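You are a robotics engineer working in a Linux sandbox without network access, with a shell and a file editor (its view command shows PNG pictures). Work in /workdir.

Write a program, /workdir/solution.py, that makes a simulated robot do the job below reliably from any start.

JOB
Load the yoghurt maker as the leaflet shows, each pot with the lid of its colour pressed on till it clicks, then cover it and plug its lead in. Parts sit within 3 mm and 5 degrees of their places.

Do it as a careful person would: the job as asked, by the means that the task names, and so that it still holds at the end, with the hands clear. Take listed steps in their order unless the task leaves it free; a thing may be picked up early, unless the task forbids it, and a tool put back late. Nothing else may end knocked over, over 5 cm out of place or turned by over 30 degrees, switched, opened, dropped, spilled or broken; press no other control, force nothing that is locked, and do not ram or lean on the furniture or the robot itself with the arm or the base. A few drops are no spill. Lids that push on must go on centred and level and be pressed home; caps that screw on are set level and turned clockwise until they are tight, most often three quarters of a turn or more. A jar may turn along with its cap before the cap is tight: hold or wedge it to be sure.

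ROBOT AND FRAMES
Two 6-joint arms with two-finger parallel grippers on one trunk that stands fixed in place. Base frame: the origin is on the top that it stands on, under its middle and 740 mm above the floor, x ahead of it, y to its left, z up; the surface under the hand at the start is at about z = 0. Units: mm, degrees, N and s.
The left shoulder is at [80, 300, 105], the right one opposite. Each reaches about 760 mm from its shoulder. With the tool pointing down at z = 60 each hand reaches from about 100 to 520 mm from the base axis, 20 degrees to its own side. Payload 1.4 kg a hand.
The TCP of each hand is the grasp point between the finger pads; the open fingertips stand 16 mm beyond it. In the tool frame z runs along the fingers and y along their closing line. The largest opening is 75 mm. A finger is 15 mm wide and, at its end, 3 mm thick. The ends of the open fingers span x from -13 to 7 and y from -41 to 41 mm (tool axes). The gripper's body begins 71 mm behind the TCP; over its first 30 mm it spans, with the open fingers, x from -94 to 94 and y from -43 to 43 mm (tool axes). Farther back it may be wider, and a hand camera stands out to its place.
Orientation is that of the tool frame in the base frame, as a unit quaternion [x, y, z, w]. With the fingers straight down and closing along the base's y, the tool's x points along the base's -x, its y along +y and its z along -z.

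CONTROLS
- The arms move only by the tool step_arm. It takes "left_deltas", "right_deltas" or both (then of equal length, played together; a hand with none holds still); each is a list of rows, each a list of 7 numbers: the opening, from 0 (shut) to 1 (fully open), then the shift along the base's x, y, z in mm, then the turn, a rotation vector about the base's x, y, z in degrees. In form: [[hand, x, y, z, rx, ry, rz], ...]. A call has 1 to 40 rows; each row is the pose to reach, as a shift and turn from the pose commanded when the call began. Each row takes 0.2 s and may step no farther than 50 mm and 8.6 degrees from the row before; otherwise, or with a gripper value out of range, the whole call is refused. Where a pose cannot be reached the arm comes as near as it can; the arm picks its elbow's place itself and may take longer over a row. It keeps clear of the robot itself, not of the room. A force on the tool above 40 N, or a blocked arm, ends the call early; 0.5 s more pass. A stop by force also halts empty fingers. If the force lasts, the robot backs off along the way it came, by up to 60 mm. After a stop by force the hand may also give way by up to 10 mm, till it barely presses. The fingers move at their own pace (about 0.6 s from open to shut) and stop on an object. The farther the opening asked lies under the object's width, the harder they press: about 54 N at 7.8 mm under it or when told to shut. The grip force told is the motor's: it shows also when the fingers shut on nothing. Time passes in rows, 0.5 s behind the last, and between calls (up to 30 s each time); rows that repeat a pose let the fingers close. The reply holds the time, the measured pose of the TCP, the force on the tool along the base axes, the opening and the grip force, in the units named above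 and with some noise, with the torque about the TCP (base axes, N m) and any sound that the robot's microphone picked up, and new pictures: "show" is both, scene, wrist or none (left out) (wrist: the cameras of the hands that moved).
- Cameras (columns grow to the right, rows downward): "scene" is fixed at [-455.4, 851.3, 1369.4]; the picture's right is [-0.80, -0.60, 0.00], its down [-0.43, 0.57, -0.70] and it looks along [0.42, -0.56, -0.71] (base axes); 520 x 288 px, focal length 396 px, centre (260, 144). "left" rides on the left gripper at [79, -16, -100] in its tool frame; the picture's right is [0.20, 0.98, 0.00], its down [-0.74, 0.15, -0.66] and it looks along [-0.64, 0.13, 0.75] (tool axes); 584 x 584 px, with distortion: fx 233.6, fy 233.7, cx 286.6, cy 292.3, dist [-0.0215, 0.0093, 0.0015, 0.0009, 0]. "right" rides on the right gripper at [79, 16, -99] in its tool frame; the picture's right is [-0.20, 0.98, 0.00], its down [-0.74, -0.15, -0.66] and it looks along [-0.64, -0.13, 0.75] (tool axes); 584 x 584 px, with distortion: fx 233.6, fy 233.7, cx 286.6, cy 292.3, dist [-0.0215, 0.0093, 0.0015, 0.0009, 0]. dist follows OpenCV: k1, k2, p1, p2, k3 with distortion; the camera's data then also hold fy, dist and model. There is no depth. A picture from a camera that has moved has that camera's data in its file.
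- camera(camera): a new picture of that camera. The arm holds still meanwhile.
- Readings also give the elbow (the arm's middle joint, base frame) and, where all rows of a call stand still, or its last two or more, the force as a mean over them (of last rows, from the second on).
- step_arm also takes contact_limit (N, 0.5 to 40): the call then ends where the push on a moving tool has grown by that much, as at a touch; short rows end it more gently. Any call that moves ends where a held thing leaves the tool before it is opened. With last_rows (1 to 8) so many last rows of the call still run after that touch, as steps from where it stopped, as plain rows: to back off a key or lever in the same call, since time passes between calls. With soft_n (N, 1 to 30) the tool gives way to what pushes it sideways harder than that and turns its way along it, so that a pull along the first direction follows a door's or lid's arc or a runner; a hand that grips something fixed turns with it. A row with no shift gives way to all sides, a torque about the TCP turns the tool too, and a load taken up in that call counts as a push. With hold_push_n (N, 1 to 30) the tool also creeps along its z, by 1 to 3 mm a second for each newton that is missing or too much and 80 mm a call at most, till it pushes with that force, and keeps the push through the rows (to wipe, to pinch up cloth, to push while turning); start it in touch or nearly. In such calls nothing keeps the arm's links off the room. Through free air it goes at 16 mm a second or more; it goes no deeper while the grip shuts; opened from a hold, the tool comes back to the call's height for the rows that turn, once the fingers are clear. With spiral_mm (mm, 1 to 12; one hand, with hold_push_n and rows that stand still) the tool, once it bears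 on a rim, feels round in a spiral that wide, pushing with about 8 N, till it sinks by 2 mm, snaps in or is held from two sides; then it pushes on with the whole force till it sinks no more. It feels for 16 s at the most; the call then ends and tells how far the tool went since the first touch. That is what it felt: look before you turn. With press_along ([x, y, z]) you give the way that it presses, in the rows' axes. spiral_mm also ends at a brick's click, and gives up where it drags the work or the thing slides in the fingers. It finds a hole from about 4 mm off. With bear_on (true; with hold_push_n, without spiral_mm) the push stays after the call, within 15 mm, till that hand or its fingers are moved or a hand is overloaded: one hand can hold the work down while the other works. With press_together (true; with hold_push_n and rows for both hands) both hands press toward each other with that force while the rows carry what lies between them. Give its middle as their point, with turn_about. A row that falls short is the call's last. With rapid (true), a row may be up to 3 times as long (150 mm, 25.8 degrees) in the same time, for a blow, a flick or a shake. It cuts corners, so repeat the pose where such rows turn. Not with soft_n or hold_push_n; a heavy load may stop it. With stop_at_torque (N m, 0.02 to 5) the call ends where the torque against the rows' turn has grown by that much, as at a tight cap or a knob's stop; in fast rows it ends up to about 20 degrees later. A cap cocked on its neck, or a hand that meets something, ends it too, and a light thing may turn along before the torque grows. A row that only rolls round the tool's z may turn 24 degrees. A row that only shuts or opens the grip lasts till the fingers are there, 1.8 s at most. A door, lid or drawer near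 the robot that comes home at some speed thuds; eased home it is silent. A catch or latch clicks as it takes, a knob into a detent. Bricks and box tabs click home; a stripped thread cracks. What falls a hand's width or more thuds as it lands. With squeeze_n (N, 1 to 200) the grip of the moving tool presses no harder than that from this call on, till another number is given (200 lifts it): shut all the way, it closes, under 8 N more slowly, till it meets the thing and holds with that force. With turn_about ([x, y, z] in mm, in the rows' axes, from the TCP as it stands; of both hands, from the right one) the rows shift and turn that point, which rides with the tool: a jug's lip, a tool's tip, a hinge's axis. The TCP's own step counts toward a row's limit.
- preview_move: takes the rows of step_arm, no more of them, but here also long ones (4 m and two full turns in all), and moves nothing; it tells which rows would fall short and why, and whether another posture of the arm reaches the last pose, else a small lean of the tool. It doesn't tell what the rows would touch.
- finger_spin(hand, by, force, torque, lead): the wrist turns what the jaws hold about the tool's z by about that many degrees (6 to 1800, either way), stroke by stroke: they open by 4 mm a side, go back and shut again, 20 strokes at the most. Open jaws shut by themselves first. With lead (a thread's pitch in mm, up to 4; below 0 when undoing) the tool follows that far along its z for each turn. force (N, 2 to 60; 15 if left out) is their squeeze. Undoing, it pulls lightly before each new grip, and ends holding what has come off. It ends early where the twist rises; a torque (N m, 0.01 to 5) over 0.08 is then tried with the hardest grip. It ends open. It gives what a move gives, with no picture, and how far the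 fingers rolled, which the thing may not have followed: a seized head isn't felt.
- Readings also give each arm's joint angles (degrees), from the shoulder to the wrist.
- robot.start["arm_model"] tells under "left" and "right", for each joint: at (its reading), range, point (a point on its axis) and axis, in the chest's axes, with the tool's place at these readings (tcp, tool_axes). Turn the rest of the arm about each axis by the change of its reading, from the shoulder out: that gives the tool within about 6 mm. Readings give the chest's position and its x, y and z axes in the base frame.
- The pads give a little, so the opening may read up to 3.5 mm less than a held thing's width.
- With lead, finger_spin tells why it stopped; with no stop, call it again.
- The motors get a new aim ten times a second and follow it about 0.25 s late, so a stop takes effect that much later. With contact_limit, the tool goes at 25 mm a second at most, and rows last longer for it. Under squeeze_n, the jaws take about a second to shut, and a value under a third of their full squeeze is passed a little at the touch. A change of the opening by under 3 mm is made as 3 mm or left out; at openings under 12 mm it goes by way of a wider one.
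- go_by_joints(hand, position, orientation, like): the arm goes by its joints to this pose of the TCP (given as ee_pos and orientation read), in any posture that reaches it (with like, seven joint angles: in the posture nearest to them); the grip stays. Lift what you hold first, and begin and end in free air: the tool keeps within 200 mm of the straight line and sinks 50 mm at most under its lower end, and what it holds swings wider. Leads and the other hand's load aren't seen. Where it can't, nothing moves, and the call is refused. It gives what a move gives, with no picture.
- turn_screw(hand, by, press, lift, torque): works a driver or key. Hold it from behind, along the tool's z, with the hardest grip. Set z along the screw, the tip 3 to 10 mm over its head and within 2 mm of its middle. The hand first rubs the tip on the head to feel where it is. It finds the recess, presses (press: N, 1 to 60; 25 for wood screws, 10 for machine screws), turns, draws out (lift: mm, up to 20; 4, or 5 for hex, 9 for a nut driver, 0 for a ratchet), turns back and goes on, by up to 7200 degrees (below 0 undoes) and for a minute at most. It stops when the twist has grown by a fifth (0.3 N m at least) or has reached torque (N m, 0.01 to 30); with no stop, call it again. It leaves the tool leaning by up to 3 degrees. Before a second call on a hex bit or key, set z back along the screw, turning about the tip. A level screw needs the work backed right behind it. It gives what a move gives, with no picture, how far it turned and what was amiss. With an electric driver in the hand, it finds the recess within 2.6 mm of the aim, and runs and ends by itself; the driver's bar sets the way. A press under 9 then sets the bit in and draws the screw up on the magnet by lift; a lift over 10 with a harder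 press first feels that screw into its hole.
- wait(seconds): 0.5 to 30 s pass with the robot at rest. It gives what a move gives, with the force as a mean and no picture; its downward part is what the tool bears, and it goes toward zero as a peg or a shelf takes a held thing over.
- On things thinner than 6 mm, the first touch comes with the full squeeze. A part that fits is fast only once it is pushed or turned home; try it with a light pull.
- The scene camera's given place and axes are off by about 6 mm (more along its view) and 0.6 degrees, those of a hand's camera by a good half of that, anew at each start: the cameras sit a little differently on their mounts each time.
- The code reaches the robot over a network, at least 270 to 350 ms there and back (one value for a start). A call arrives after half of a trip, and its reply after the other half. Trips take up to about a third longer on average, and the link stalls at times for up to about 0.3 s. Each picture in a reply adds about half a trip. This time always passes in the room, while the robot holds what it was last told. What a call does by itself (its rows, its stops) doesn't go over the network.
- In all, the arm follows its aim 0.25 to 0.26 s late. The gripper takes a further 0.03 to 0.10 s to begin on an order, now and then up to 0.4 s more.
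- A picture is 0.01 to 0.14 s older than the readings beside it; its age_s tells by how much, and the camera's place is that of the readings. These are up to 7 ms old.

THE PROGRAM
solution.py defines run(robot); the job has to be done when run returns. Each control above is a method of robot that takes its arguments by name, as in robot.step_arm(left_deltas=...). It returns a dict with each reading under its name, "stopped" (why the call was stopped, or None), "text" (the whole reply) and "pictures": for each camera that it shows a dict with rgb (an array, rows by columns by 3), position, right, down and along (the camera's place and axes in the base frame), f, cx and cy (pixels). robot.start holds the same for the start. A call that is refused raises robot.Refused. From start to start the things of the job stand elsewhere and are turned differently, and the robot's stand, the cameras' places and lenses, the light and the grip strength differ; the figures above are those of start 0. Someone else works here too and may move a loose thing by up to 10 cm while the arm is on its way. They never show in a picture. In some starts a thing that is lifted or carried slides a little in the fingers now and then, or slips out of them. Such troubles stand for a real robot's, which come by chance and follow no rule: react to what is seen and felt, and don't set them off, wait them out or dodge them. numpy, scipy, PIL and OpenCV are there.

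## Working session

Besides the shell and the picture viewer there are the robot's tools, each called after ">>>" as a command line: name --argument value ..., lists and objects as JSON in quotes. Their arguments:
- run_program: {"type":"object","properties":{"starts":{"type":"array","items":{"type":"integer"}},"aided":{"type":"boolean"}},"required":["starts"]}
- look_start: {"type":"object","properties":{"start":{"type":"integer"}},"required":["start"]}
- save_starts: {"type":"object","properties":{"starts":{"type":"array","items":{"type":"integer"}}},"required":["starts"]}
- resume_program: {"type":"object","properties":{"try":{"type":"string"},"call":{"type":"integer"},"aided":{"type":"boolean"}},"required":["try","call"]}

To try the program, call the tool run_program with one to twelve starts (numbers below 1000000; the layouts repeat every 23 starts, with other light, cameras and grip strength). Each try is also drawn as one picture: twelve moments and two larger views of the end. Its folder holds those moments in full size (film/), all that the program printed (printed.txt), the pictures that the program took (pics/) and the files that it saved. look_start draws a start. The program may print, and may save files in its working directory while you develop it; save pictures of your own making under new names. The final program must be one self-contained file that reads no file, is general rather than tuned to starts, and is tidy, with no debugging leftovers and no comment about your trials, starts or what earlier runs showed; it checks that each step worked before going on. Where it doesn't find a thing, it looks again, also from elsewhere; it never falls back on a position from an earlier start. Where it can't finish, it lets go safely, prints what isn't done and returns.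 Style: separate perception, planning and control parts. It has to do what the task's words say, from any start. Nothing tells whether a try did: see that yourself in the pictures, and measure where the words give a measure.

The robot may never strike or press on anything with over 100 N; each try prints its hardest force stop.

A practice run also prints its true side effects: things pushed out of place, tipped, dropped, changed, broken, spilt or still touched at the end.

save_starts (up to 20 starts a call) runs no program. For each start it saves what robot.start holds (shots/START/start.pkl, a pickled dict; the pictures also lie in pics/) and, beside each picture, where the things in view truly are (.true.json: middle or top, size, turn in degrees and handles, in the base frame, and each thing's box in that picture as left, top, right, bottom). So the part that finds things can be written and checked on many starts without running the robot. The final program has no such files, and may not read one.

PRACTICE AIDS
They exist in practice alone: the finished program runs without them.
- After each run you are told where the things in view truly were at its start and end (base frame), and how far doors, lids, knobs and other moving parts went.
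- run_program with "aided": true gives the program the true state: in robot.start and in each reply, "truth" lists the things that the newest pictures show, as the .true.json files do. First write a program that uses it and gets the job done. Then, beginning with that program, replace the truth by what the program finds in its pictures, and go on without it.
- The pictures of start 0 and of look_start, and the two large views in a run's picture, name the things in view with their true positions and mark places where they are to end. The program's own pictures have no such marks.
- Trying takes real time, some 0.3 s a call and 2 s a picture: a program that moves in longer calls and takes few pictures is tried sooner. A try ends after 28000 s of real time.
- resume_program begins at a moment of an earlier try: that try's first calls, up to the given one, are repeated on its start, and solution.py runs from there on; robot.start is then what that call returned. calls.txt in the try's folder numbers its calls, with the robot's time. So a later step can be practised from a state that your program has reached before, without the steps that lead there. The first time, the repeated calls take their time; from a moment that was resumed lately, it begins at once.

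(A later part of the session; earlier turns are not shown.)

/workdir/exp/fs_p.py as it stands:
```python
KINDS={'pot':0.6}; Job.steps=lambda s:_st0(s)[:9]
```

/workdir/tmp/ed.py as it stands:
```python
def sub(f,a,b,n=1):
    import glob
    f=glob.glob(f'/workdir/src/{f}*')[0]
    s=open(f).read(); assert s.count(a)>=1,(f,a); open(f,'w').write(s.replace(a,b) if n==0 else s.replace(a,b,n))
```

```bash
cd /workdir && PYTHONPATH=tmp python3 - <<'E'
from ed import sub
sub('45','if kind.endswith(missing.kind) and math','if kind[-3:] == missing.kind[-3:] and math')
E
grep -n "def is_a" -A4 src/40_shapes.py; cat exp/dev.py; EXTRA="exp/fs.py exp/fs_p.py" ./mk
```

```text
38:    def is_a(self, kind, colour):
39-        return self.kind.endswith(kind) and self.colour == colour
40-
41-    @property
42-    def blocker(self):
import pickle,sys,os,copy,traceback,time as _time
np.set_printoptions(precision=1,suppress=True,linewidth=200)
RESUME=None
class Rec:
    def __init__(s,r,n=0): s.r=r; s.start=r.start; s.Refused=r.Refused; s.n=n; s.t=0; s.now=r.start.get('truth') or []; s.log=[]
    def __getattr__(s,n):
        def f(**k):
            o=getattr(s.r,n)(**k); s.n+=1; s.t=o.get('time_s',s.t); s.now=o.get('truth') or s.now
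            x=[l for l in o['text'].split('\n') if not l.startswith(('left_','right_','time_s','chest','stops so far','every row')) and 'joints allow a turn' not in l]
            if x and x!=['taken']: T('!',' | '.join(x)[:230])
            s.log.append((s.n,{a:b for a,b in o.items() if a not in('pictures','text')})); return o
        return f
REC=None; TR=[]; VIEWS=[]; JOB=None
def T(*a): TR.append(f'{REC.n} {REC.t:.0f}s '+' '.join(str(round(x,2)) if isinstance(x,float) else str(x) for x in a))
def tru(kind,near):
    nm={'pot':'yoghurt pot','fallen pot':'yoghurt pot','lid':'lid','cover':'cover','plug':'plug','maker':'maker'}[kind]
    c=[t for t in REC.now if t['name'].endswith(nm)]
    if not c: return None
    t=min(c,key=lambda t:length(np.array(t['centre'])-near)); P=np.array(t['centre'],float)
    if kind=='maker': return apply(standing(P*[1,1,0],t['yaw']+180),[-9.5,-4.2,0]),wrap(t['yaw']+180)
    return P-[0,0,HEIGHT[kind]/2],t['tilt']
def wrapm(cls,name,after):
    old=getattr(cls,name)
    def f(self,*a,**k):
        r=old(self,*a,**k); after(self,r,*a,**k); return r
    setattr(cls,name,f)
FITS=[]
_fe=fit_edges
def fit_edges(*a,**k):
    f=_fe(*a,**k); FITS.append(f); del FITS[:-400]; return f
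fs=lambda n=1:' '.join(f'{f.share:.2f}/{f.count}' for f in FITS[-n:])
def dsc(a,p): return f"t{lean(p@DOWN):.0f}/{wrap(bearing(np.cross(p[:3,1],UP))-bearing(p[:3,3]-a.linkage.base)):.0f}"
def onview(a,v):
    if len(REC.log)>1 and a.name+'_ee_pos' in REC.log[-2][1]:
        d=length(np.subtract(REC.log[-1][1][a.name+'_ee_pos'],REC.log[-2][1][a.name+'_ee_pos']))
        if d>.5 and (not VIEWS or VIEWS[-1]['n']!=REC.n): T(' drift',d)
    S=JOB.scene; VIEWS.append(dict(n=REC.n,arm=a.name,pic={k:x for k,x in v.picture.items() if k!='rgb'},mount=v.mount,tool=v.tool,opening=v.opening,load=copy.deepcopy(a.load),maker=copy.deepcopy(S.maker),fitted=copy.deepcopy(S.fitted),loose=copy.deepcopy(S.loose),truth=REC.now,by=sys._getframe(3).f_code.co_name))
wrapm(Arm,'view',onview)
wrapm(Scene,'confirm',lambda s,r,v,t,d:T(' confirm',t.name,r,t.place,fs(),tru(t.kind,t.place)))
_tm=Scene.track_maker
def tm(s,*a):
    del FITS[:]; r=_tm(s,*a); f=max(FITS,key=lambda f:f.count*f.share); T(' maker',r,s.maker.place,bearing(s.maker.pose[:,0]),f'{f.share:.2f}/{f.count} n{len(FITS)}',tru('maker',s.maker.place)); return r
Scene.track_maker=tm
wrapm(Scene,'track_socket',lambda s,r,*a:T(' socket',r,apply(s.maker.pose,[133,0,0]),fs(2)))
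wrapm(Scene,'admit',lambda s,r,v,p:T(' admit',r,fs(),FITS[-1].pose[:3,3]-s.on_maker(p).place,tru(p.kind,s.on_maker(p).place)))
_ml=measure_load
def measure_load(v,l):
    del FITS[:]; _ml(v,l); FITS[1:]=[best_fit(FITS[1:] or FITS)] if FITS else []
def onload(s,r,a):
    G=inverse(a.load.pose); T(' load',apply(G,[0,0,9]),'pitch',lean(G@DOWN),'lean',lean(r[1].pose),r[1].place,fs(2),'w',a.opening,tru(a.load.kind,r[1].place))
wrapm(Handler,'check_load',onload)
wrapm(Arm,'sink',lambda a,r,sh,**k:T(' sink',float(r),'off',difference(sh.pose,a.tool)[:2],'F',a.force))
wrapm(Arm,"bear",lambda a,r,g,w,F,l,j=False:T('  bear',F,difference(g,a.tool),a.force,a.snapped))
wrapm(Planner,"next_move",lambda s,m,t,g,h=None:T('plan',len(t),*((m.action,m.arm.name,m.thing.name,m.thing.place,dsc(m.arm,m.pick.pose),m.goal,float(m.cost)) if m else ())))
wrapm(Planner,'maker_turn',lambda s,r,p,**k:T('turn',r,p.place,bearing(p.pose[:,0])))
wrapm(Planner,'lookout',lambda s,r,p,a=None:T('lookout',p))
wrapm(Job,'survey',lambda s,r:T('survey',s.scene.maker.place,[a.calibration.offsets for a in s.arms],' '.join(f'{t.colour[0]}{t.kind[:2]}{t.support:.1f}@{t.place[0]:.0f},{t.place[1]:.0f}' for t in s.scene.loose)))
def onq(s,r,action,*a):
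    if r: T('TROUBLE',action.__name__,r); print(REC.n,action.__name__,a if action.__name__!='park' else '',str(r)[:100] if isinstance(r,Trouble) else ''.join(traceback.format_exception(r))[-700:])
wrapm(Job,'quietly',onq)
_att=Job.attempt; STATES={}
def att(self,action,args):
    i=[(s[1].__name__,s[2]) for s in _steps(self)].index((action.__name__,args)); T('STEP',i,action.__name__,args,f'cpu{_time.process_time():.0f}')
    STATES[i]=pickle.dumps(dict(n=REC.n,scene={k:([vars(t) for t in v] if k in('loose','fitted') else vars(v) if k=='maker' and v else v) for k,v in vars(self.scene).items()},arms=[(a.calibration.offsets,a.calibration.mount,a.aim,a.asked_opening) for a in self.arms]))
    return _att(self,action,args)
Job.attempt=att; _steps=Job.steps
def run(robot):
    global REC,JOB
    REC=Rec(robot)
    if RESUME:
        st=pickle.loads(pickle.load(open(f'/workdir/runs/{RESUME[0]}/states.pkl','rb'))[RESUME[1]]); REC.n=st['n']
        REC.start=dict(robot.start,pictures={h:dict(position=[0,0,0],right=[1,0,0],down=[0,1,0],along=[0,0,1]) for h in('left','right')})
    JOB=Job(REC)
    if RESUME:
        for k,v in st['scene'].items(): setattr(JOB.scene,k,[Thing(**t) for t in v] if k in('loose','fitted') else Thing(**v) if k=='maker' else v)
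        for a,(o,m,aim,op) in zip(JOB.arms,st['arms']): a.calibration.adopt(o); a.calibration.mount=m; a.aim=aim; a.asked_opening=op; a.reply=dict(a.reply,pictures={})
        JOB.scene.maker.error=3.0
        Job.steps=lambda s:_steps(s)[RESUME[1]:RESUME[2]]
    try: JOB.run()
    except Exception: print(traceback.format_exc()[-900:])
    finally:
        open('trace.txt','w').write('\n'.join(TR)+'\n'); pickle.dump(STATES,open('states.pkl','wb'))
        pickle.dump(([{k:(vars(x) if isinstance(x,Thing) else [vars(t) for t in x] if k in('loose','fitted') else x) for k,x in v.items()} for v in VIEWS],REC.log),open('views.pkl','wb'))
        print('calls',REC.n,'time',REC.t,'cpu',round(_time.process_time()))
```

```bash
cd /workdir && PYTHONPATH=tmp python3 - <<'E'
from ed import sub
sub('45','if kind[-3:] == missing.kind[-3:] and math','if missing.kind.endswith(kind.split()[-1]) and math')
E
EXTRA="exp/fs.py exp/fs_p.py" ./mk
```

```text
(no output)
```

>>> run_program --starts '[146,147,148,149,150,151]' --aided true

```text
start 146: the program ran to its end; ended at 1077 s after 455 calls; force stops 0; side effects: none; picture: runs/076_start146/film.png
truly, at the start (base frame, mm): yoghurt maker middle [411.0, -295.0, 26.0], turned -176.0 degrees; plain yoghurt pot middle [533.0, -651.0, 32.0], turned -86.0 degrees; damson yoghurt pot middle [353.0, -511.0, 32.0], turned -98.0 degrees; quince yoghurt pot middle [403.0, -626.0, 32.0], turned -72.0 degrees; damson yoghurt pot middle [131.0, -606.0, 32.0], turned 72.0 degrees; quince yoghurt pot middle [243.0, -659.0, 32.0], turned 65.0 degrees; damson yoghurt pot middle [487.0, -574.0, 32.0], turned -94.0 degrees; quince yoghurt pot middle [452.0, -482.0, 32.0], turned -27.0 degrees; clear cover middle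 [511.0, 25.0, 42.0], turned -94.0 degrees; white pot lid middle [475.0, 211.0, 8.0], turned 138.0 degrees; purple pot lid middle [126.0, -206.0, 8.0], turned -84.0 degrees; yellow pot lid middle [175.0, -80.0, 8.0], turned -55.0 degrees; purple pot lid middle [340.0, 46.0, 8.0], turned -78.0 degrees; yellow pot lid middle [131.0, -399.0, 8.0], turned 96.0 degrees; yellow pot lid middle [344.0, 189.0, 8.0], turned 80.0 degrees; cactus middle [645.0, 290.0, 81.0], turned -56.0 degrees
truly, at the end (base frame, mm): yoghurt maker middle [397.0, -295.0, 26.0], turned -80.0 degrees; plain yoghurt pot middle [401.0, -301.0, 56.0], turned -50.0 degrees; damson yoghurt pot middle [413.0, -373.0, 56.0], turned 110.0 degrees; quince yoghurt pot middle [403.0, -626.0, 32.0], turned -72.0 degrees; damson yoghurt pot middle [344.0, -341.0, 64.0], turned -169.0 degrees; quince yoghurt pot middle [243.0, -659.0, 32.0], turned 65.0 degrees; damson yoghurt pot middle [332.0, -277.0, 56.0], turned -56.0 degrees; quince yoghurt pot middle [452.0, -482.0, 32.0], turned -27.0 degrees; clear cover middle [511.0, 25.0, 42.0], turned -94.0 degrees; white pot lid middle [475.0, 211.0, 8.0], turned 138.0 degrees; purple pot lid middle [126.0, -206.0, 8.0], turned -84.0 degrees; yellow pot lid middle [175.0, -80.0, 8.0], turned -55.0 degrees; purple pot lid middle [340.0, 46.0, 8.0], turned -78.0 degrees; yellow pot lid middle [131.0, -399.0, 8.0], turned 96.0 degrees; yellow pot lid middle [344.0, 189.0, 8.0], turned 80.0 degrees; lead plug middle [277.0, -120.0, 8.0], turned 90.0 degrees
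157 load_pot ('purple', 2) RIG drop
227 load_pot ('purple', 4) RIG drop
391 load_pot ('purple', 6) RIG drop
424 load_pot ('purple', 6) no purple pot is to be found within reach
452 load_pot ('purple', 6) no purple pot is to be found within reach
Could not put a purple pot in well 6: no purple pot is to be found within reach.
Not done: put a purple pot in well 6; put a yellow pot in well 1; put a yellow pot in well 3; put a yellow pot in well 5.
calls 455 time 1077.0 cpu 278

start 147: the program ran to its end; ended at 551 s after 284 calls; force stops 0; side effects: none; picture: runs/076_start147/film.png
truly, at the start (base frame, mm): yoghurt maker middle [396.0, 110.0, 26.0], turned -135.0 degrees; plain yoghurt pot middle [109.0, 110.0, 32.0], turned -56.0 degrees; damson yoghurt pot middle [291.0, -62.0, 32.0], turned 173.0 degrees; quince yoghurt pot middle [222.0, 211.0, 32.0], turned 41.0 degrees; damson yoghurt pot middle [514.0, -17.0, 32.0], turned -114.0 degrees; quince yoghurt pot middle [138.0, 5.0, 32.0], turned -174.0 degrees; damson yoghurt pot middle [196.0, -99.0, 32.0], turned -152.0 degrees; quince yoghurt pot middle [49.0, -88.0, 32.0], turned -69.0 degrees; clear cover middle [769.0, 231.0, 42.0], turned -129.0 degrees; white pot lid middle [323.0, 357.0, 8.0], turned 145.0 degrees; purple pot lid middle [579.0, 367.0, 8.0], turned -170.0 degrees; yellow pot lid middle [435.0, 488.0, 8.0], turned 160.0 degrees; purple pot lid middle [494.0, 588.0, 8.0], turned 84.0 degrees; yellow pot lid middle [331.0, -174.0, 8.0], turned 150.0 degrees; purple pot lid middle [664.0, 406.0, 8.0], turned 48.0 degrees; yellow pot lid middle [678.0, 576.0, 8.0], turned -106.0 degrees
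truly, at the end (base frame, mm): yoghurt maker middle [396.0, 109.0, 26.0], turned -135.0 degrees; plain yoghurt pot middle [392.0, 103.0, 56.0], turned 23.0 degrees; damson yoghurt pot middle [323.0, 131.0, 63.0], turned -126.0 degrees; quince yoghurt pot middle [220.0, 218.0, 32.0], turned 67.0 degrees; damson yoghurt pot middle [514.0, -17.0, 32.0], turned -114.0 degrees; quince yoghurt pot middle [138.0, 5.0, 32.0], turned -174.0 degrees; damson yoghurt pot middle [195.0, -170.0, 32.0], turned -156.0 degrees; quince yoghurt pot middle [49.0, -88.0, 32.0], turned -69.0 degrees; clear cover middle [769.0, 231.0, 42.0], turned -129.0 degrees; white pot lid middle [323.0, 357.0, 8.0], turned 145.0 degrees; purple pot lid middle [579.0, 367.0, 8.0], turned -170.0 degrees; yellow pot lid middle [435.0, 488.0, 8.0], turned 160.0 degrees; purple pot lid middle [494.0, 588.0, 8.0], turned 84.0 degrees; yellow pot lid middle [331.0, -174.0, 8.0], turned 150.0 degrees; purple pot lid middle [664.0, 406.0, 8.0], turned 48.0 degrees; yellow pot lid middle [678.0, 576.0, 8.0], turned -106.0 degrees
47 load_pot ('white', 0) RIG drop
144 load_pot ('purple', 2) RIG drop
262 load_pot ('purple', 2) the purple pot does not go down into its place
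281 load_pot ('purple', 2) the purple pot is no longer where it was
Could not put a purple pot in well 2: the purple pot is no longer where it was.
Not done: put a purple pot in well 2; put a purple pot in well 4; put a purple pot in well 6; put a yellow pot in well 1; put a yellow pot in well 3; put a yellow pot in well 5.
calls 284 time 550.9 cpu 82

start 148: the program ran to its end; ended at 1556 s after 415 calls; force stops 0; side effects: none; picture: runs/076_start148/film.png
truly, at the start (base frame, mm): yoghurt maker middle [352.0, -292.0, 26.0], turned -90.0 degrees; plain yoghurt pot middle [152.0, -487.0, 32.0], turned 11.0 degrees; damson yoghurt pot middle [169.0, -310.0, 32.0], turned 91.0 degrees; quince yoghurt pot middle [407.0, -480.0, 32.0], turned 51.0 degrees; damson yoghurt pot middle [491.0, -627.0, 32.0], turned 115.0 degrees; quince yoghurt pot middle [74.0, -573.0, 32.0], turned -100.0 degrees; damson yoghurt pot middle [538.0, -536.0, 32.0], turned -105.0 degrees; quince yoghurt pot middle [548.0, -245.0, 32.0], turned 21.0 degrees; clear cover middle [521.0, 30.0, 42.0], turned -94.0 degrees; white pot lid middle [331.0, 276.0, 8.0], turned -127.0 degrees; purple pot lid middle [73.0, 136.0, 8.0], turned -176.0 degrees; yellow pot lid middle [252.0, -51.0, 8.0], turned -83.0 degrees; yellow pot lid middle [267.0, -700.0, 8.0], turned -163.0 degrees; purple pot lid middle [138.0, -158.0, 8.0], turned 68.0 degrees; yellow pot lid middle [345.0, 91.0, 8.0], turned -96.0 degrees; lead plug middle [277.0, -120.0, 8.0], turned 90.0 degrees
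truly, at the end (base frame, mm): 
47 load_pot ('white', 0) RIG drop
186 load_pot ('purple', 4) RIG drop
287 load_pot ('purple', 6) the pot could not be fetched
350 load_pot ('purple', 6) the pot could not be fetched
412 load_pot ('purple', 6) the pot could not be fetched
Could not put a purple pot in well 6: the pot could not be fetched.
Not done: put a purple pot in well 6; put a yellow pot in well 1; put a yellow pot in well 3; put a yellow pot in well 5.
calls 415 time 1555.6 cpu 719

start 149: the program ran to its end; ended at 444 s after 111 calls; force stops 0; side effects: none; picture: runs/076_start149/film.png
truly, at the start (base frame, mm): yoghurt maker middle [352.0, -292.0, 26.0], turned -90.0 degrees; plain yoghurt pot middle [494.0, -510.0, 32.0], turned -171.0 degrees; damson yoghurt pot middle [286.0, -485.0, 32.0], turned 113.0 degrees; quince yoghurt pot middle [153.0, -444.0, 32.0], turned -16.0 degrees; damson yoghurt pot middle [583.0, -641.0, 32.0], turned 98.0 degrees; quince yoghurt pot middle [205.0, -616.0, 32.0], turned -87.0 degrees; damson yoghurt pot middle [372.0, -700.0, 32.0], turned 150.0 degrees; quince yoghurt pot middle [390.0, -547.0, 32.0], turned 150.0 degrees; clear cover middle [543.0, 47.0, 42.0], turned -90.0 degrees; white pot lid middle [298.0, 54.0, 8.0], turned -75.0 degrees; purple pot lid middle [257.0, 216.0, 8.0], turned 38.0 degrees; yellow pot lid middle [154.0, -120.0, 8.0], turned 151.0 degrees; purple pot lid middle [401.0, 245.0, 8.0], turned -167.0 degrees; yellow pot lid middle [88.0, -598.0, 8.0], turned 75.0 degrees; purple pot lid middle [283.0, -36.0, 8.0], turned -93.0 degrees; yellow pot lid middle [104.0, 56.0, 8.0], turned 72.0 degrees
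truly, at the end (base frame, mm): yoghurt maker middle [352.0, -292.0, 26.0], turned -90.0 degrees; plain yoghurt pot middle [366.0, -369.0, 63.0], turned -176.0 degrees; damson yoghurt pot middle [286.0, -485.0, 32.0], turned 113.0 degrees; quince yoghurt pot middle [153.0, -444.0, 32.0], turned -16.0 degrees; damson yoghurt pot middle [583.0, -641.0, 32.0], turned 98.0 degrees; quince yoghurt pot middle [205.0, -616.0, 32.0], turned -87.0 degrees; damson yoghurt pot middle [372.0, -700.0, 32.0], turned 150.0 degrees; quince yoghurt pot middle [390.0, -547.0, 32.0], turned 150.0 degrees; clear cover middle [543.0, 47.0, 42.0], turned -90.0 degrees; white pot lid middle [298.0, 54.0, 8.0], turned -75.0 degrees; purple pot lid middle [257.0, 216.0, 8.0], turned 38.0 degrees; purple pot lid middle [401.0, 245.0, 8.0], turned -167.0 degrees; yellow pot lid middle [88.0, -598.0, 8.0], turned 75.0 degrees; purple pot lid middle [283.0, -36.0, 8.0], turned -93.0 degrees; yellow pot lid middle [104.0, 56.0, 8.0], turned 72.0 degrees; lead plug middle [277.0, -120.0, 8.0], turned 90.0 degrees
51 load_pot ('white', 0) RIG drop
82 load_pot ('white', 0) no white pot is to be found within reach
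108 load_pot ('white', 0) no white pot is to be found within reach
Could not put a white pot in well 0: no white pot is to be found within reach.
Not done: put a white pot in well 0; put a purple pot in well 2; put a purple pot in well 4; put a purple pot in well 6; put a yellow pot in well 1; put a yellow pot in well 3; put a yellow pot in well 5.
calls 111 time 443.5 cpu 179

start 150: the program ran to its end; ended at 580 s after 197 calls; force stops 0; side effects: none; picture: runs/076_start150/film.png
truly, at the start (base frame, mm): yoghurt maker middle [375.0, 252.0, 26.0], turned 89.0 degrees; plain yoghurt pot middle [506.0, 68.0, 32.0], turned 91.0 degrees; damson yoghurt pot middle [174.0, 257.0, 32.0], turned 162.0 degrees; quince yoghurt pot middle [238.0, 43.0, 32.0], turned 152.0 degrees; damson yoghurt pot middle [393.0, 63.0, 32.0], turned -155.0 degrees; quince yoghurt pot middle [88.0, 137.0, 32.0], turned -119.0 degrees; damson yoghurt pot middle [416.0, -188.0, 32.0], turned -125.0 degrees; quince yoghurt pot middle [449.0, -20.0, 32.0], turned 91.0 degrees; clear cover middle [491.0, 586.0, 42.0], turned -87.0 degrees; white pot lid middle [233.0, 635.0, 8.0], turned -91.0 degrees; purple pot lid middle [208.0, 795.0, 8.0], turned -47.0 degrees; yellow pot lid middle [122.0, 501.0, 8.0], turned -63.0 degrees; purple pot lid middle [5.0, 604.0, 8.0], turned -144.0 degrees; yellow pot lid middle [120.0, -155.0, 8.0], turned 103.0 degrees; purple pot lid middle [298.0, 498.0, 8.0], turned -75.0 degrees; lead plug middle [227.0, 430.0, 8.0], turned 90.0 degrees
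truly, at the end (base frame, mm): yoghurt maker middle [374.0, 269.0, 26.0], turned -61.0 degrees; plain yoghurt pot middle [344.0, 209.0, 64.0], turned 45.0 degrees; damson yoghurt pot middle [174.0, 257.0, 32.0], turned 162.0 degrees; quince yoghurt pot middle [238.0, 43.0, 32.0], turned 152.0 degrees; damson yoghurt pot middle [393.0, 63.0, 32.0], turned -155.0 degrees; quince yoghurt pot middle [88.0, 137.0, 32.0], turned -119.0 degrees; damson yoghurt pot middle [416.0, -188.0, 32.0], turned -125.0 degrees; quince yoghurt pot middle [449.0, -20.0, 32.0], turned 91.0 degrees; clear cover middle [491.0, 586.0, 42.0], turned -87.0 degrees; white pot lid middle [233.0, 635.0, 8.0], turned -91.0 degrees; purple pot lid middle [208.0, 795.0, 8.0], turned -47.0 degrees; yellow pot lid middle [122.0, 501.0, 8.0], turned -63.0 degrees; purple pot lid middle [5.0, 604.0, 8.0], turned -144.0 degrees; yellow pot lid middle [120.0, -155.0, 8.0], turned 103.0 degrees; purple pot lid middle [298.0, 498.0, 8.0], turned -75.0 degrees; black lead middle [569.0, 507.0, 14.0]
137 load_pot ('white', 0) RIG drop
168 load_pot ('white', 0) no white pot is to be found within reach
194 load_pot ('white', 0) no white pot is to be found within reach
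Could not put a white pot in well 0: no white pot is to be found within reach.
Not done: put a white pot in well 0; put a purple pot in well 2; put a purple pot in well 4; put a purple pot in well 6; put a yellow pot in well 1; put a yellow pot in well 3; put a yellow pot in well 5.
calls 197 time 579.9 cpu 185

start 151: the program ran to its end; ended at 532 s after 149 calls; force stops 0; side effects: none; picture: runs/076_start151/film.png
truly, at the start (base frame, mm): yoghurt maker middle [396.0, 180.0, 26.0], turned -135.0 degrees; plain yoghurt pot middle [109.0, -18.0, 32.0], turned 49.0 degrees; damson yoghurt pot middle [209.0, 76.0, 32.0], turned 75.0 degrees; quince yoghurt pot middle [287.0, -27.0, 32.0], turned -60.0 degrees; damson yoghurt pot middle [523.0, 57.0, 32.0], turned 28.0 degrees; quince yoghurt pot middle [95.0, 122.0, 32.0], turned 38.0 degrees; damson yoghurt pot middle [161.0, -87.0, 32.0], turned 83.0 degrees; quince yoghurt pot middle [351.0, -112.0, 32.0], turned -12.0 degrees; clear cover middle [784.0, 320.0, 42.0], turned -128.0 degrees; white pot lid middle [647.0, 422.0, 8.0], turned -139.0 degrees; purple pot lid middle [646.0, 613.0, 8.0], turned -18.0 degrees; yellow pot lid middle [466.0, 490.0, 8.0], turned -171.0 degrees; purple pot lid middle [279.0, 393.0, 8.0], turned -70.0 degrees; yellow pot lid middle [257.0, -162.0, 8.0], turned -117.0 degrees; purple pot lid middle [520.0, 403.0, 8.0], turned -116.0 degrees; yellow pot lid middle [706.0, 527.0, 8.0], turned 108.0 degrees
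truly, at the end (base frame, mm): yoghurt maker middle [397.0, 166.0, 26.0], turned -116.0 degrees; plain yoghurt pot middle [420.0, 226.0, 62.0], turned 123.0 degrees; damson yoghurt pot middle [209.0, 76.0, 32.0], turned 75.0 degrees; quince yoghurt pot middle [287.0, -27.0, 32.0], turned -60.0 degrees; damson yoghurt pot middle [523.0, 57.0, 32.0], turned 28.0 degrees; quince yoghurt pot middle [95.0, 122.0, 32.0], turned 38.0 degrees; damson yoghurt pot middle [161.0, -87.0, 32.0], turned 83.0 degrees; quince yoghurt pot middle [351.0, -112.0, 32.0], turned -12.0 degrees; clear cover middle [784.0, 320.0, 42.0], turned -128.0 degrees; white pot lid middle [647.0, 422.0, 8.0], turned -139.0 degrees; purple pot lid middle [646.0, 613.0, 8.0], turned -18.0 degrees; yellow pot lid middle [466.0, 490.0, 8.0], turned -171.0 degrees; purple pot lid middle [279.0, 393.0, 8.0], turned -70.0 degrees; yellow pot lid middle [257.0, -162.0, 8.0], turned -117.0 degrees; purple pot lid middle [520.0, 403.0, 8.0], turned -116.0 degrees; yellow pot lid middle [706.0, 527.0, 8.0], turned 108.0 degrees
85 load_pot ('white', 0) RIG drop
118 load_pot ('white', 0) no white pot is to be found within reach
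146 load_pot ('white', 0) no white pot is to be found within reach
Could not put a white pot in well 0: no white pot is to be found within reach.
Not done: put a white pot in well 0; put a purple pot in well 2; put a purple pot in well 4; put a purple pot in well 6; put a yellow pot in well 1; put a yellow pot in well 3; put a yellow pot in well 5.
calls 149 time 531.8 cpu 188
```

```bash
cd /workdir; for s in 146 147 148 149 150 151; do echo == $s; grep -h "DROPPED\|STRAY\|TROUBLE\|RIG" runs/076_start$s/trace.txt | cut -c1-260; done; cat src/40_shapes.py
```

```text
== 146
156 306s DROPPED purple pot at [-65.5  94.7 163.3] seat [36.  62.4 24. ] 11 18
157 308s TROUBLE load_pot RIG drop
164 321s STRAY purple pot [] truth [(array([-89., 113.,  25.]), 90)]
226 438s DROPPED purple pot at [-90.6  58.1 161.9] seat [-72.   0.  24.] 20 25
227 440s TROUBLE load_pot RIG drop
233 453s STRAY purple pot [] truth [(array([-81., 120.,  25.]), 90)]
390 728s DROPPED purple pot at [-67.2  36.5 164.2] seat [ 36.  -62.4  24. ] 9 17
391 730s TROUBLE load_pot RIG drop
397 741s STRAY purple pot [('purple fallen pot', array([-28.,  60.,  60.]), 15)] truth [(array([-27.,  59.,  62.]), 78)]
403 780s STRAY purple pot [('purple fallen pot', array([-28.,  60.,  60.]), 15)] truth [(array([-27.,  59.,  62.]), 78)]
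424 904s TROUBLE load_pot no purple pot is to be found within reach
431 937s STRAY purple pot [('purple fallen pot', array([-28.,  60.,  60.]), 15)] truth [(array([-26.,  59.,  62.]), 78)]
452 1060s TROUBLE load_pot no purple pot is to be found within reach
== 147
46 136s DROPPED white pot at [-25.9 105.4 167. ] seat [ 0.  0. 24.] 18 23
47 138s TROUBLE load_pot RIG drop
52 149s STRAY white pot [] truth []
143 316s DROPPED purple pot at [-43.9  43.4 161.3] seat [36.  62.4 24. ] 13 19
144 318s TROUBLE load_pot RIG drop
149 329s STRAY purple pot [] truth [(array([-24.,  66.,  61.]), 57)]
262 507s TROUBLE load_pot the purple pot does not go down into its place
281 539s TROUBLE load_pot the purple pot is no longer where it was
== 148
46 137s DROPPED white pot at [-38.   94.3 164.7] seat [ 0.  0. 24.] 15 21
47 139s TROUBLE load_pot RIG drop
53 151s STRAY white pot [] truth []
185 393s DROPPED purple pot at [-89.1   8.3 163.3] seat [-72.   0.  24.] 16 19
186 395s TROUBLE load_pot RIG drop
192 408s STRAY purple pot [] truth []
237 516s STRAY purple pot [] truth []
243 553s STRAY purple pot [] truth []
249 590s STRAY purple pot [] truth []
255 625s STRAY purple pot [] truth []
261 660s STRAY purple pot [] truth []
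267 696s STRAY purple pot [] truth []
273 729s STRAY purple pot [] truth []
279 767s STRAY purple pot [] truth []
285 803s STRAY purple pot [] truth []
287 827s TROUBLE load_pot the pot could not be fetched
293 843s STRAY purple pot [] truth []
299 880s STRAY purple pot [] truth []
305 916s STRAY purple pot [] truth []
311 952s STRAY purple pot [] truth []
317 988s STRAY purple pot [] truth []
324 1025s STRAY purple pot [] truth []
330 1063s STRAY purple pot [] truth []
336 1099s STRAY purple pot [] truth []
342 1134s STRAY purple pot [] truth []
348 1169s STRAY purple pot [] truth []
350 1190s TROUBLE load_pot the pot could not be fetched
356 1206s STRAY purple pot [] truth []
362 1240s STRAY purple pot [] truth []
368 1274s STRAY purple pot [] truth []
374 1308s STRAY purple pot [] truth []
380 1343s STRAY purple pot [] truth []
386 1378s STRAY purple pot [] truth []
392 1415s STRAY purple pot [] truth []
398 1452s STRAY purple pot [] truth []
404 1488s STRAY purple pot [] truth []
410 1524s STRAY purple pot [] truth []
412 1548s TROUBLE load_pot the pot could not be fetched
== 149
50 140s DROPPED white pot at [-51.    8.  165.1] seat [ 0.  0. 24.] 12 16
51 142s TROUBLE load_pot RIG drop
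55 148s STRAY white pot [] truth [(array([-66., -13.,  61.]), 47)]
57 167s STRAY white pot [] truth [(array([-64., -13.,  62.]), 47)]
59 185s STRAY white pot [] truth [(array([-64., -13.,  62.]), 47)]
61 204s STRAY white pot [] truth [(array([-64., -13.,  62.]), 47)]
82 304s TROUBLE load_pot no white pot is to be found within reach
87 324s STRAY white pot [] truth [(array([-66., -13.,  62.]), 47)]
108 429s TROUBLE load_pot no white pot is to be found within reach
== 150
136 272s DROPPED white pot at [-41.1  39.4 162.6] seat [ 0.  0. 24.] 10 14
137 274s TROUBLE load_pot RIG drop
140 279s STRAY white pot [] truth [(array([-36.,  44.,  62.]), 73)]
142 297s STRAY white pot [] truth [(array([-36.,  45.,  63.]), 73)]
145 318s STRAY white pot [] truth [(array([-35.,  44.,  62.]), 73)]
147 337s STRAY white pot [] truth [(array([-36.,  45.,  63.]), 73)]
168 449s TROUBLE load_pot no white pot is to be found within reach
173 462s STRAY white pot [] truth [(array([-35.,  44.,  63.]), 73)]
194 573s TROUBLE load_pot no white pot is to be found within reach
== 151
84 197s DROPPED white pot at [ -0.5   4.  162.3] seat [ 0.  0. 24.] 17 18
85 199s TROUBLE load_pot RIG drop
88 203s STRAY white pot [] truth [(array([67., 18., 60.]), 123)]
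90 223s STRAY white pot [] truth [(array([68., 18., 60.]), 123)]
93 243s STRAY white pot [] truth [(array([65., 18., 60.]), 123)]
95 262s STRAY white pot [] truth [(array([68., 18., 60.]), 123)]
118 384s TROUBLE load_pot no white pot is to be found within reach
123 399s STRAY white pot [] truth [(array([66., 18., 60.]), 123)]
146 524s TROUBLE load_pot no white pot is to be found within reach
# =============================================================================
# Perception: the shapes of the things
# =============================================================================

# A thing's frame lies on the table under its middle.
# The maker's x points to its socket, the plug's to its nose, a fallen pot's to its foot.
RADIUS = {"pot": 27.3, "fallen pot": 38.0, "lid": 28.0, "maker": 115.0, "cover": 107.0, "plug": 24.0}
HEIGHT = {"pot": 64.0, "fallen pot": 54.0, "lid": 16.0, "maker": 52.0, "cover": 84.0, "plug": 16.0}
MIDDLE = {"pot": 58.0, "fallen pot": 27.0, "lid": 8.0, "maker": 44.0, "cover": 75.0, "plug": 8.0}
POINTED = ("plug", "fallen pot")
ON_FOOT = shift(-27, 0, 34) @ turn(1, 90)       # a fallen pot's frame in that of the standing one
WELLS = np.vstack([np.zeros(3), 72 * unit(np.arange(6) * 60.0)])
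WELL_FLOOR, DECK, FILL_LEVEL, LID_SEAT, COVER_TOP = 24.0, 44.0, 58.0, 76.5, 60.0
PLUG_SEAT = standing((149.0, 0.0, 16.0), 180)
PLUG_NOSE = 11.0
PLUG_BOXES = [((-15.6, -9.4, 0.5), (15.6, 9.4, 15.6)), ((15, -6.8, 4.5), (26.8, 6.8, 11.5)),
              ((-27, -3.5, 5), (-15, 3.5, 11))]


@dataclass(eq=False)
class Thing:
    kind: str
    colour: str
    pose: np.ndarray
    error: float = 10.0     # how far its place may be off
    support: float = 0.0    # how much the pictures vouch for it
    upturned: bool = False
    perch: float = 0.0      # the height at which it lies, if it has fallen onto the maker

    @property
    def place(self):
        return self.pose[:3, 3]

    @property
    def name(self):
        return f"{self.colour} {self.kind}" if self.kind.endswith(("pot", "lid")) else self.kind

    def is_a(self, kind, colour):
        return self.kind.endswith(kind) and self.colour == colour

    @property
    def blocker(self):
        """The cylinder that it hides things behind."""
        if self.kind == "cover":
            return raised(self.pose, COVER_TOP), 16.0, 24.0
        return self.pose, RADIUS[self.kind], HEIGHT[self.kind]

    @property
    def solids(self):
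        """Upright cylinders (x, y, radius, top) that fill it out."""
        parts = {"maker": [(0, 0, 115, 48), (117, 0, 20, 36), (0, 85, 45, 42)],
                 "cover": [(0, 0, 107, 52), (0, 0, 85, 61), (0, 0, 16, 84)], "plug": [(0, 0, 14, 16)],
                 "fallen pot": [(-8, 0, 29, 55), (8, 0, 29, 55)]}
        return [(*apply(self.pose, (x, y, 0))[:2], radius, self.place[2] + top)
                for x, y, radius, top in parts.get(self.kind, [(0, 0, RADIUS[self.kind], HEIGHT[self.kind])])]

    def edges(self, eye):
        """Samples of its edges that show from an eye in its own frame."""
        coloured = {"pot": pot_edges, "fallen pot": fallen_pot_edges, "lid": lid_edges}
        if self.kind in coloured:
            return coloured[self.kind](eye, self.colour)
        return {"maker": maker_edges, "cover": cover_edges, "plug": plug_edges}[self.kind](eye)


def placed(pose, rows):
    """Edge samples given in a frame with this pose."""
    return np.c_[apply(pose, rows[:, :3]), rows[:, 3:6] @ pose[:3, :3].T, rows[:, 6:]]


def flanks(radius, foot, top, tone, eye, count=4):
    """The two upright outlines of a cylinder."""
    half = math.degrees(math.acos(min(1.0, radius / length(eye[:2]))))
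    left, right = radius * unit(bearing(eye) - half), radius * unit(bearing(eye) + half)
    return np.vstack([edge(left + top * UP, left + foot * UP, tone, count),
                      edge(right + foot * UP, right + top * UP, tone, count)])


def lid_edges(eye, colour):
    tone = TONES[colour]
    return np.vstack([arc(27.6, 14.7, tone, eye, -1), arc(27.6, 0.5, tone, eye, 1)])


def pot_edges(eye, colour):
    """The yoghurt's surface and the label. A white label is faint, so the yoghurt's foot stands in for it."""
    tone = np.array(TONES[colour])
    rows = [arc(21.5, FILL_LEVEL, TONES["white"], eye, -1), flanks(27.3, 23.8, 44.1, tone, eye)]
    if colour != "white":
        return np.vstack(rows + [arc(27.3, 44.1, -tone, eye, 1), arc(27.3, 23.8, tone, eye, 1)])
    rows.append(arc(21.5, FILL_LEVEL, LIGHT, eye, 1, count=24))
    if eye[2] > 1.8 * length(eye[:2]):
        return np.vstack(rows + [arc(27.3, 23.8, tone, eye, 1)])
    return np.vstack(rows + [arc(23.1, 2.5, tone, eye, 1), flanks(25.1, 7, 21, tone, eye, 3)])


def fallen_pot_edges(eye, colour):
    """The label and the outline, which has the far half of an end that faces the eye, else the near half."""
    eye, tone, white = apply(ON_FOOT, eye), np.array(TONES[colour]), np.array(TONES["white"])
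    label = tone * (colour != "white")
    rows = [flanks(27.3, 23.8, 44.1, tone, eye, 6),
            flanks(24.6, 15, 23, white, eye, 2), flanks(24.6, 5, 14, tone, eye, 2),
            arc(27.3, 44.1, -label, eye, 1, count=32), arc(27.3, 23.8, label, eye, 1, count=32),
            arc(21.5, FILL_LEVEL, white, eye, -1) if eye[2] > FILL_LEVEL else arc(21.5, FILL_LEVEL, -white, eye, 1),
            arc(23.1, 2.5, tone, eye, 1, count=28) if eye[2] > 2.5 else arc(23.1, 2.5, -tone, eye, -1, count=20)]
    return placed(inverse(ON_FOOT), np.vstack(rows))


def held_edges(thing, eye):
    """In the hand's shadow what is white may be darker than what lies behind it, but any label shows well."""
    if thing.kind == "pot":
        tone = np.array(TONES[thing.colour])
        return np.vstack([arc(21.5, FILL_LEVEL, ANY, eye, -1, count=32), arc(27.3, 44.1, -tone, eye, 1),
                          arc(27.3, 23.8, tone, eye, 1), arc(23.1, 2.5, ANY, eye, 1, count=16)])
    rows = thing.edges(eye)
    if thing.colour == "white":
        rows[:, 6:] = ANY
    return rows


def maker_edges(eye):
    rows = [arc(114.7, 51.3, ANY, eye, -1, count=90)]
    for well in WELLS:
        rows += [arc(29.7, DECK, ANY, eye, 1, well, 30), arc(28.2, 41.2, ANY, eye, -1, well, 30)]
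    return np.vstack(rows)


def knob_edges(eye):
    return np.vstack([arc(14.0, 83.8, ANY, eye, -1, count=32), flanks(15.7, 69.5, 82.5, ANY, eye, 6),
                      arc(11.7, 60.3, (-0.6, 0, -0.6), eye, 1, count=32)])


def cover_edges(eye):
    return np.vstack([knob_edges(eye), arc(107.0, 0.5, (0, -0.5, -0.5), eye, 1, count=40)])


def crosses_box(eye, points, low, high):
    """Which sight lines through the points meet a box, before or behind them."""
    ray = points - eye
    ray = np.where(np.abs(ray) < 1e-9, 1e-9, ray)
    one, other = (low - eye) / ray, (high - eye) / ray
    return np.minimum(one, other).max(1) < np.maximum(one, other).min(1)


def box_outline(boxes, tone, eye, spacing):
    """The outline of a group of boxes, each given by two opposite corners."""
    rows = [np.zeros((0, 9))]
    for (low, high), axis, out_i, out_j in product(boxes, range(3), (-1, 1), (-1, 1)):
        i, j = (axis + 1) % 3, (axis + 2) % 3
        start = np.array(low, float)
        start[i], start[j] = (high if out_i > 0 else low)[i], (high if out_j > 0 else low)[j]
        end = start.copy()
        end[axis] = high[axis]
        faces_i, faces_j = (eye - start)[i] * out_i > 0, (eye - start)[j] * out_j > 0
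        if faces_i == faces_j:
            continue
        if (out_i * out_j > 0) != faces_i:
            start, end = end, start
        part = edge(start, end, tone, max(1, int(length(end - start) / spacing) - 1))
        for other in boxes:
            if other != (low, high):
                part = part[~crosses_box(eye, part[:, :3], np.subtract(other[0], 0.7), np.add(other[1], 0.7))]
        rows.append(part)
    return np.vstack(rows)


def plug_edges(eye):
    return box_outline(PLUG_BOXES, (0, -0.5, -0.5), eye, 2.5)


def boss_edges(eye):
    """The outline of the socket's boss where it stands out against the table."""
    rows = box_outline([((105, -16.7, 8.7), (132.4, 16.7, 35.3))], TONES["white"], eye, 1.5)
    return rows[~crosses_cylinder(eye, eye + 2 * (rows[:, :3] - eye), RADIUS["maker"] + 1.5, HEIGHT["maker"] + 1)]


def stack_edges(parts, eye):
    """The edges of things that stand together in the maker's frame and hide each other."""
    every = []
    for part in parts:
        rows = placed(part.pose, part.edges(apply(inverse(part.pose), eye)))
        for other in parts:
            if other is not part and other.kind in ("pot", "lid"):
                rows = rows[~crosses_cylinder(eye - other.place, rows[:, :3] - other.place,
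                                              RADIUS[other.kind], HEIGHT[other.kind])]
        every.append(rows)
    return np.vstack(every)


def rings(radii, z, count=16):
    return np.vstack([radius * unit(np.arange(count) * 360 / count) + z * UP for radius in radii])


def front(radius, levels, eye):
    """Points on the side of a cylinder that faces the eye."""
    return np.vstack([radius * unit(bearing(eye) + np.linspace(-50, 50, 9)) + z * UP for z in levels])


def is_upturned(view, lid):
    """A lid's top is plain, while its hollow side shows a dark corner where the far wall meets the floor."""
    rows = apply(standing(lid.place, bearing(lid.place - view.eye)),
                 [[(x, y, 15.5) for y in range(-6, 7, 2)] for x in range(-9, 18, 2)])
    profile = np.median(view.sample(view.image, view.project(rows)).mean(2), 1)[view.sees(rows).all(1)]
    return len(profile) > 5 and profile.min() < 0.8 * profile.max()


def has_swung(view, plug):
    """Whether a held plug has pivoted between the fingers: its dark back then ends elsewhere than it should."""
    behind = np.arange(0, 32, 0.5)
    rows = apply(plug.pose, [[(-x, y, 15.6) for y in range(-7, 8, 2)] for x in behind])
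    green = (view.sample(view.image, view.project(rows))[..., 1] * view.sees(rows)).max(1)
    return not 12 < behind[np.argmax(green > (green[0] + green.max()) / 2)] < 20


def looks_right(view, thing):
    """Whether the picture has the thing's colours where they belong."""
    eye = apply(inverse(thing.pose), view.eye)
    colour = "pale" if thing.colour == "white" else thing.colour

    def share(name, points):
        return view.share(name, apply(thing.pose, points))

    if thing.colour == "white" and eye[2] - MIDDLE[thing.kind] > 3.5 * length(eye[:2]):
        return False    # from straight above, any pot looks like a white lid
    stands_free = thing.perch or not share("table", front(39, (0,), eye)) < 0.35
    if thing.kind == "pot":
        label = front(27, (28, 34, 40), eye)
        if thing.colour == "white":
            coloured = share("yellow", label) + share("purple", label)
            labelled = stands_free and share("table", label) < 0.3 and coloured < 0.1
        else:
            labelled = share(colour, label) > 0.5
        return labelled and share("pale", rings((6, 12, 17), FILL_LEVEL)) > 0.85
    if thing.kind == "fallen pot":
        return share(colour, [(x, y, 53) for x in (-6, 0, 6) for y in range(-12, 13, 4)]) > 0.4
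    if thing.kind == "lid":
        return stands_free and share(colour, rings((6, 13, 19, 24), 15)) > 0.85
    if thing.kind == "cover":
        return (share("green", front(14, (71, 75, 79), eye)) > 0.6 and share("green", rings((45, 70, 95), 55)) < 0.15
                and not share("table", front(107, (8, 20, 32), eye)) < 0.5)
    beside = [(x, y, 0) for x in (-12, 0, 12, 24) for y in (-30, 30)]
    return share("dark", rings((3, 6), 16, 8)) > 0.8 and share("table", beside) > 0.45
```

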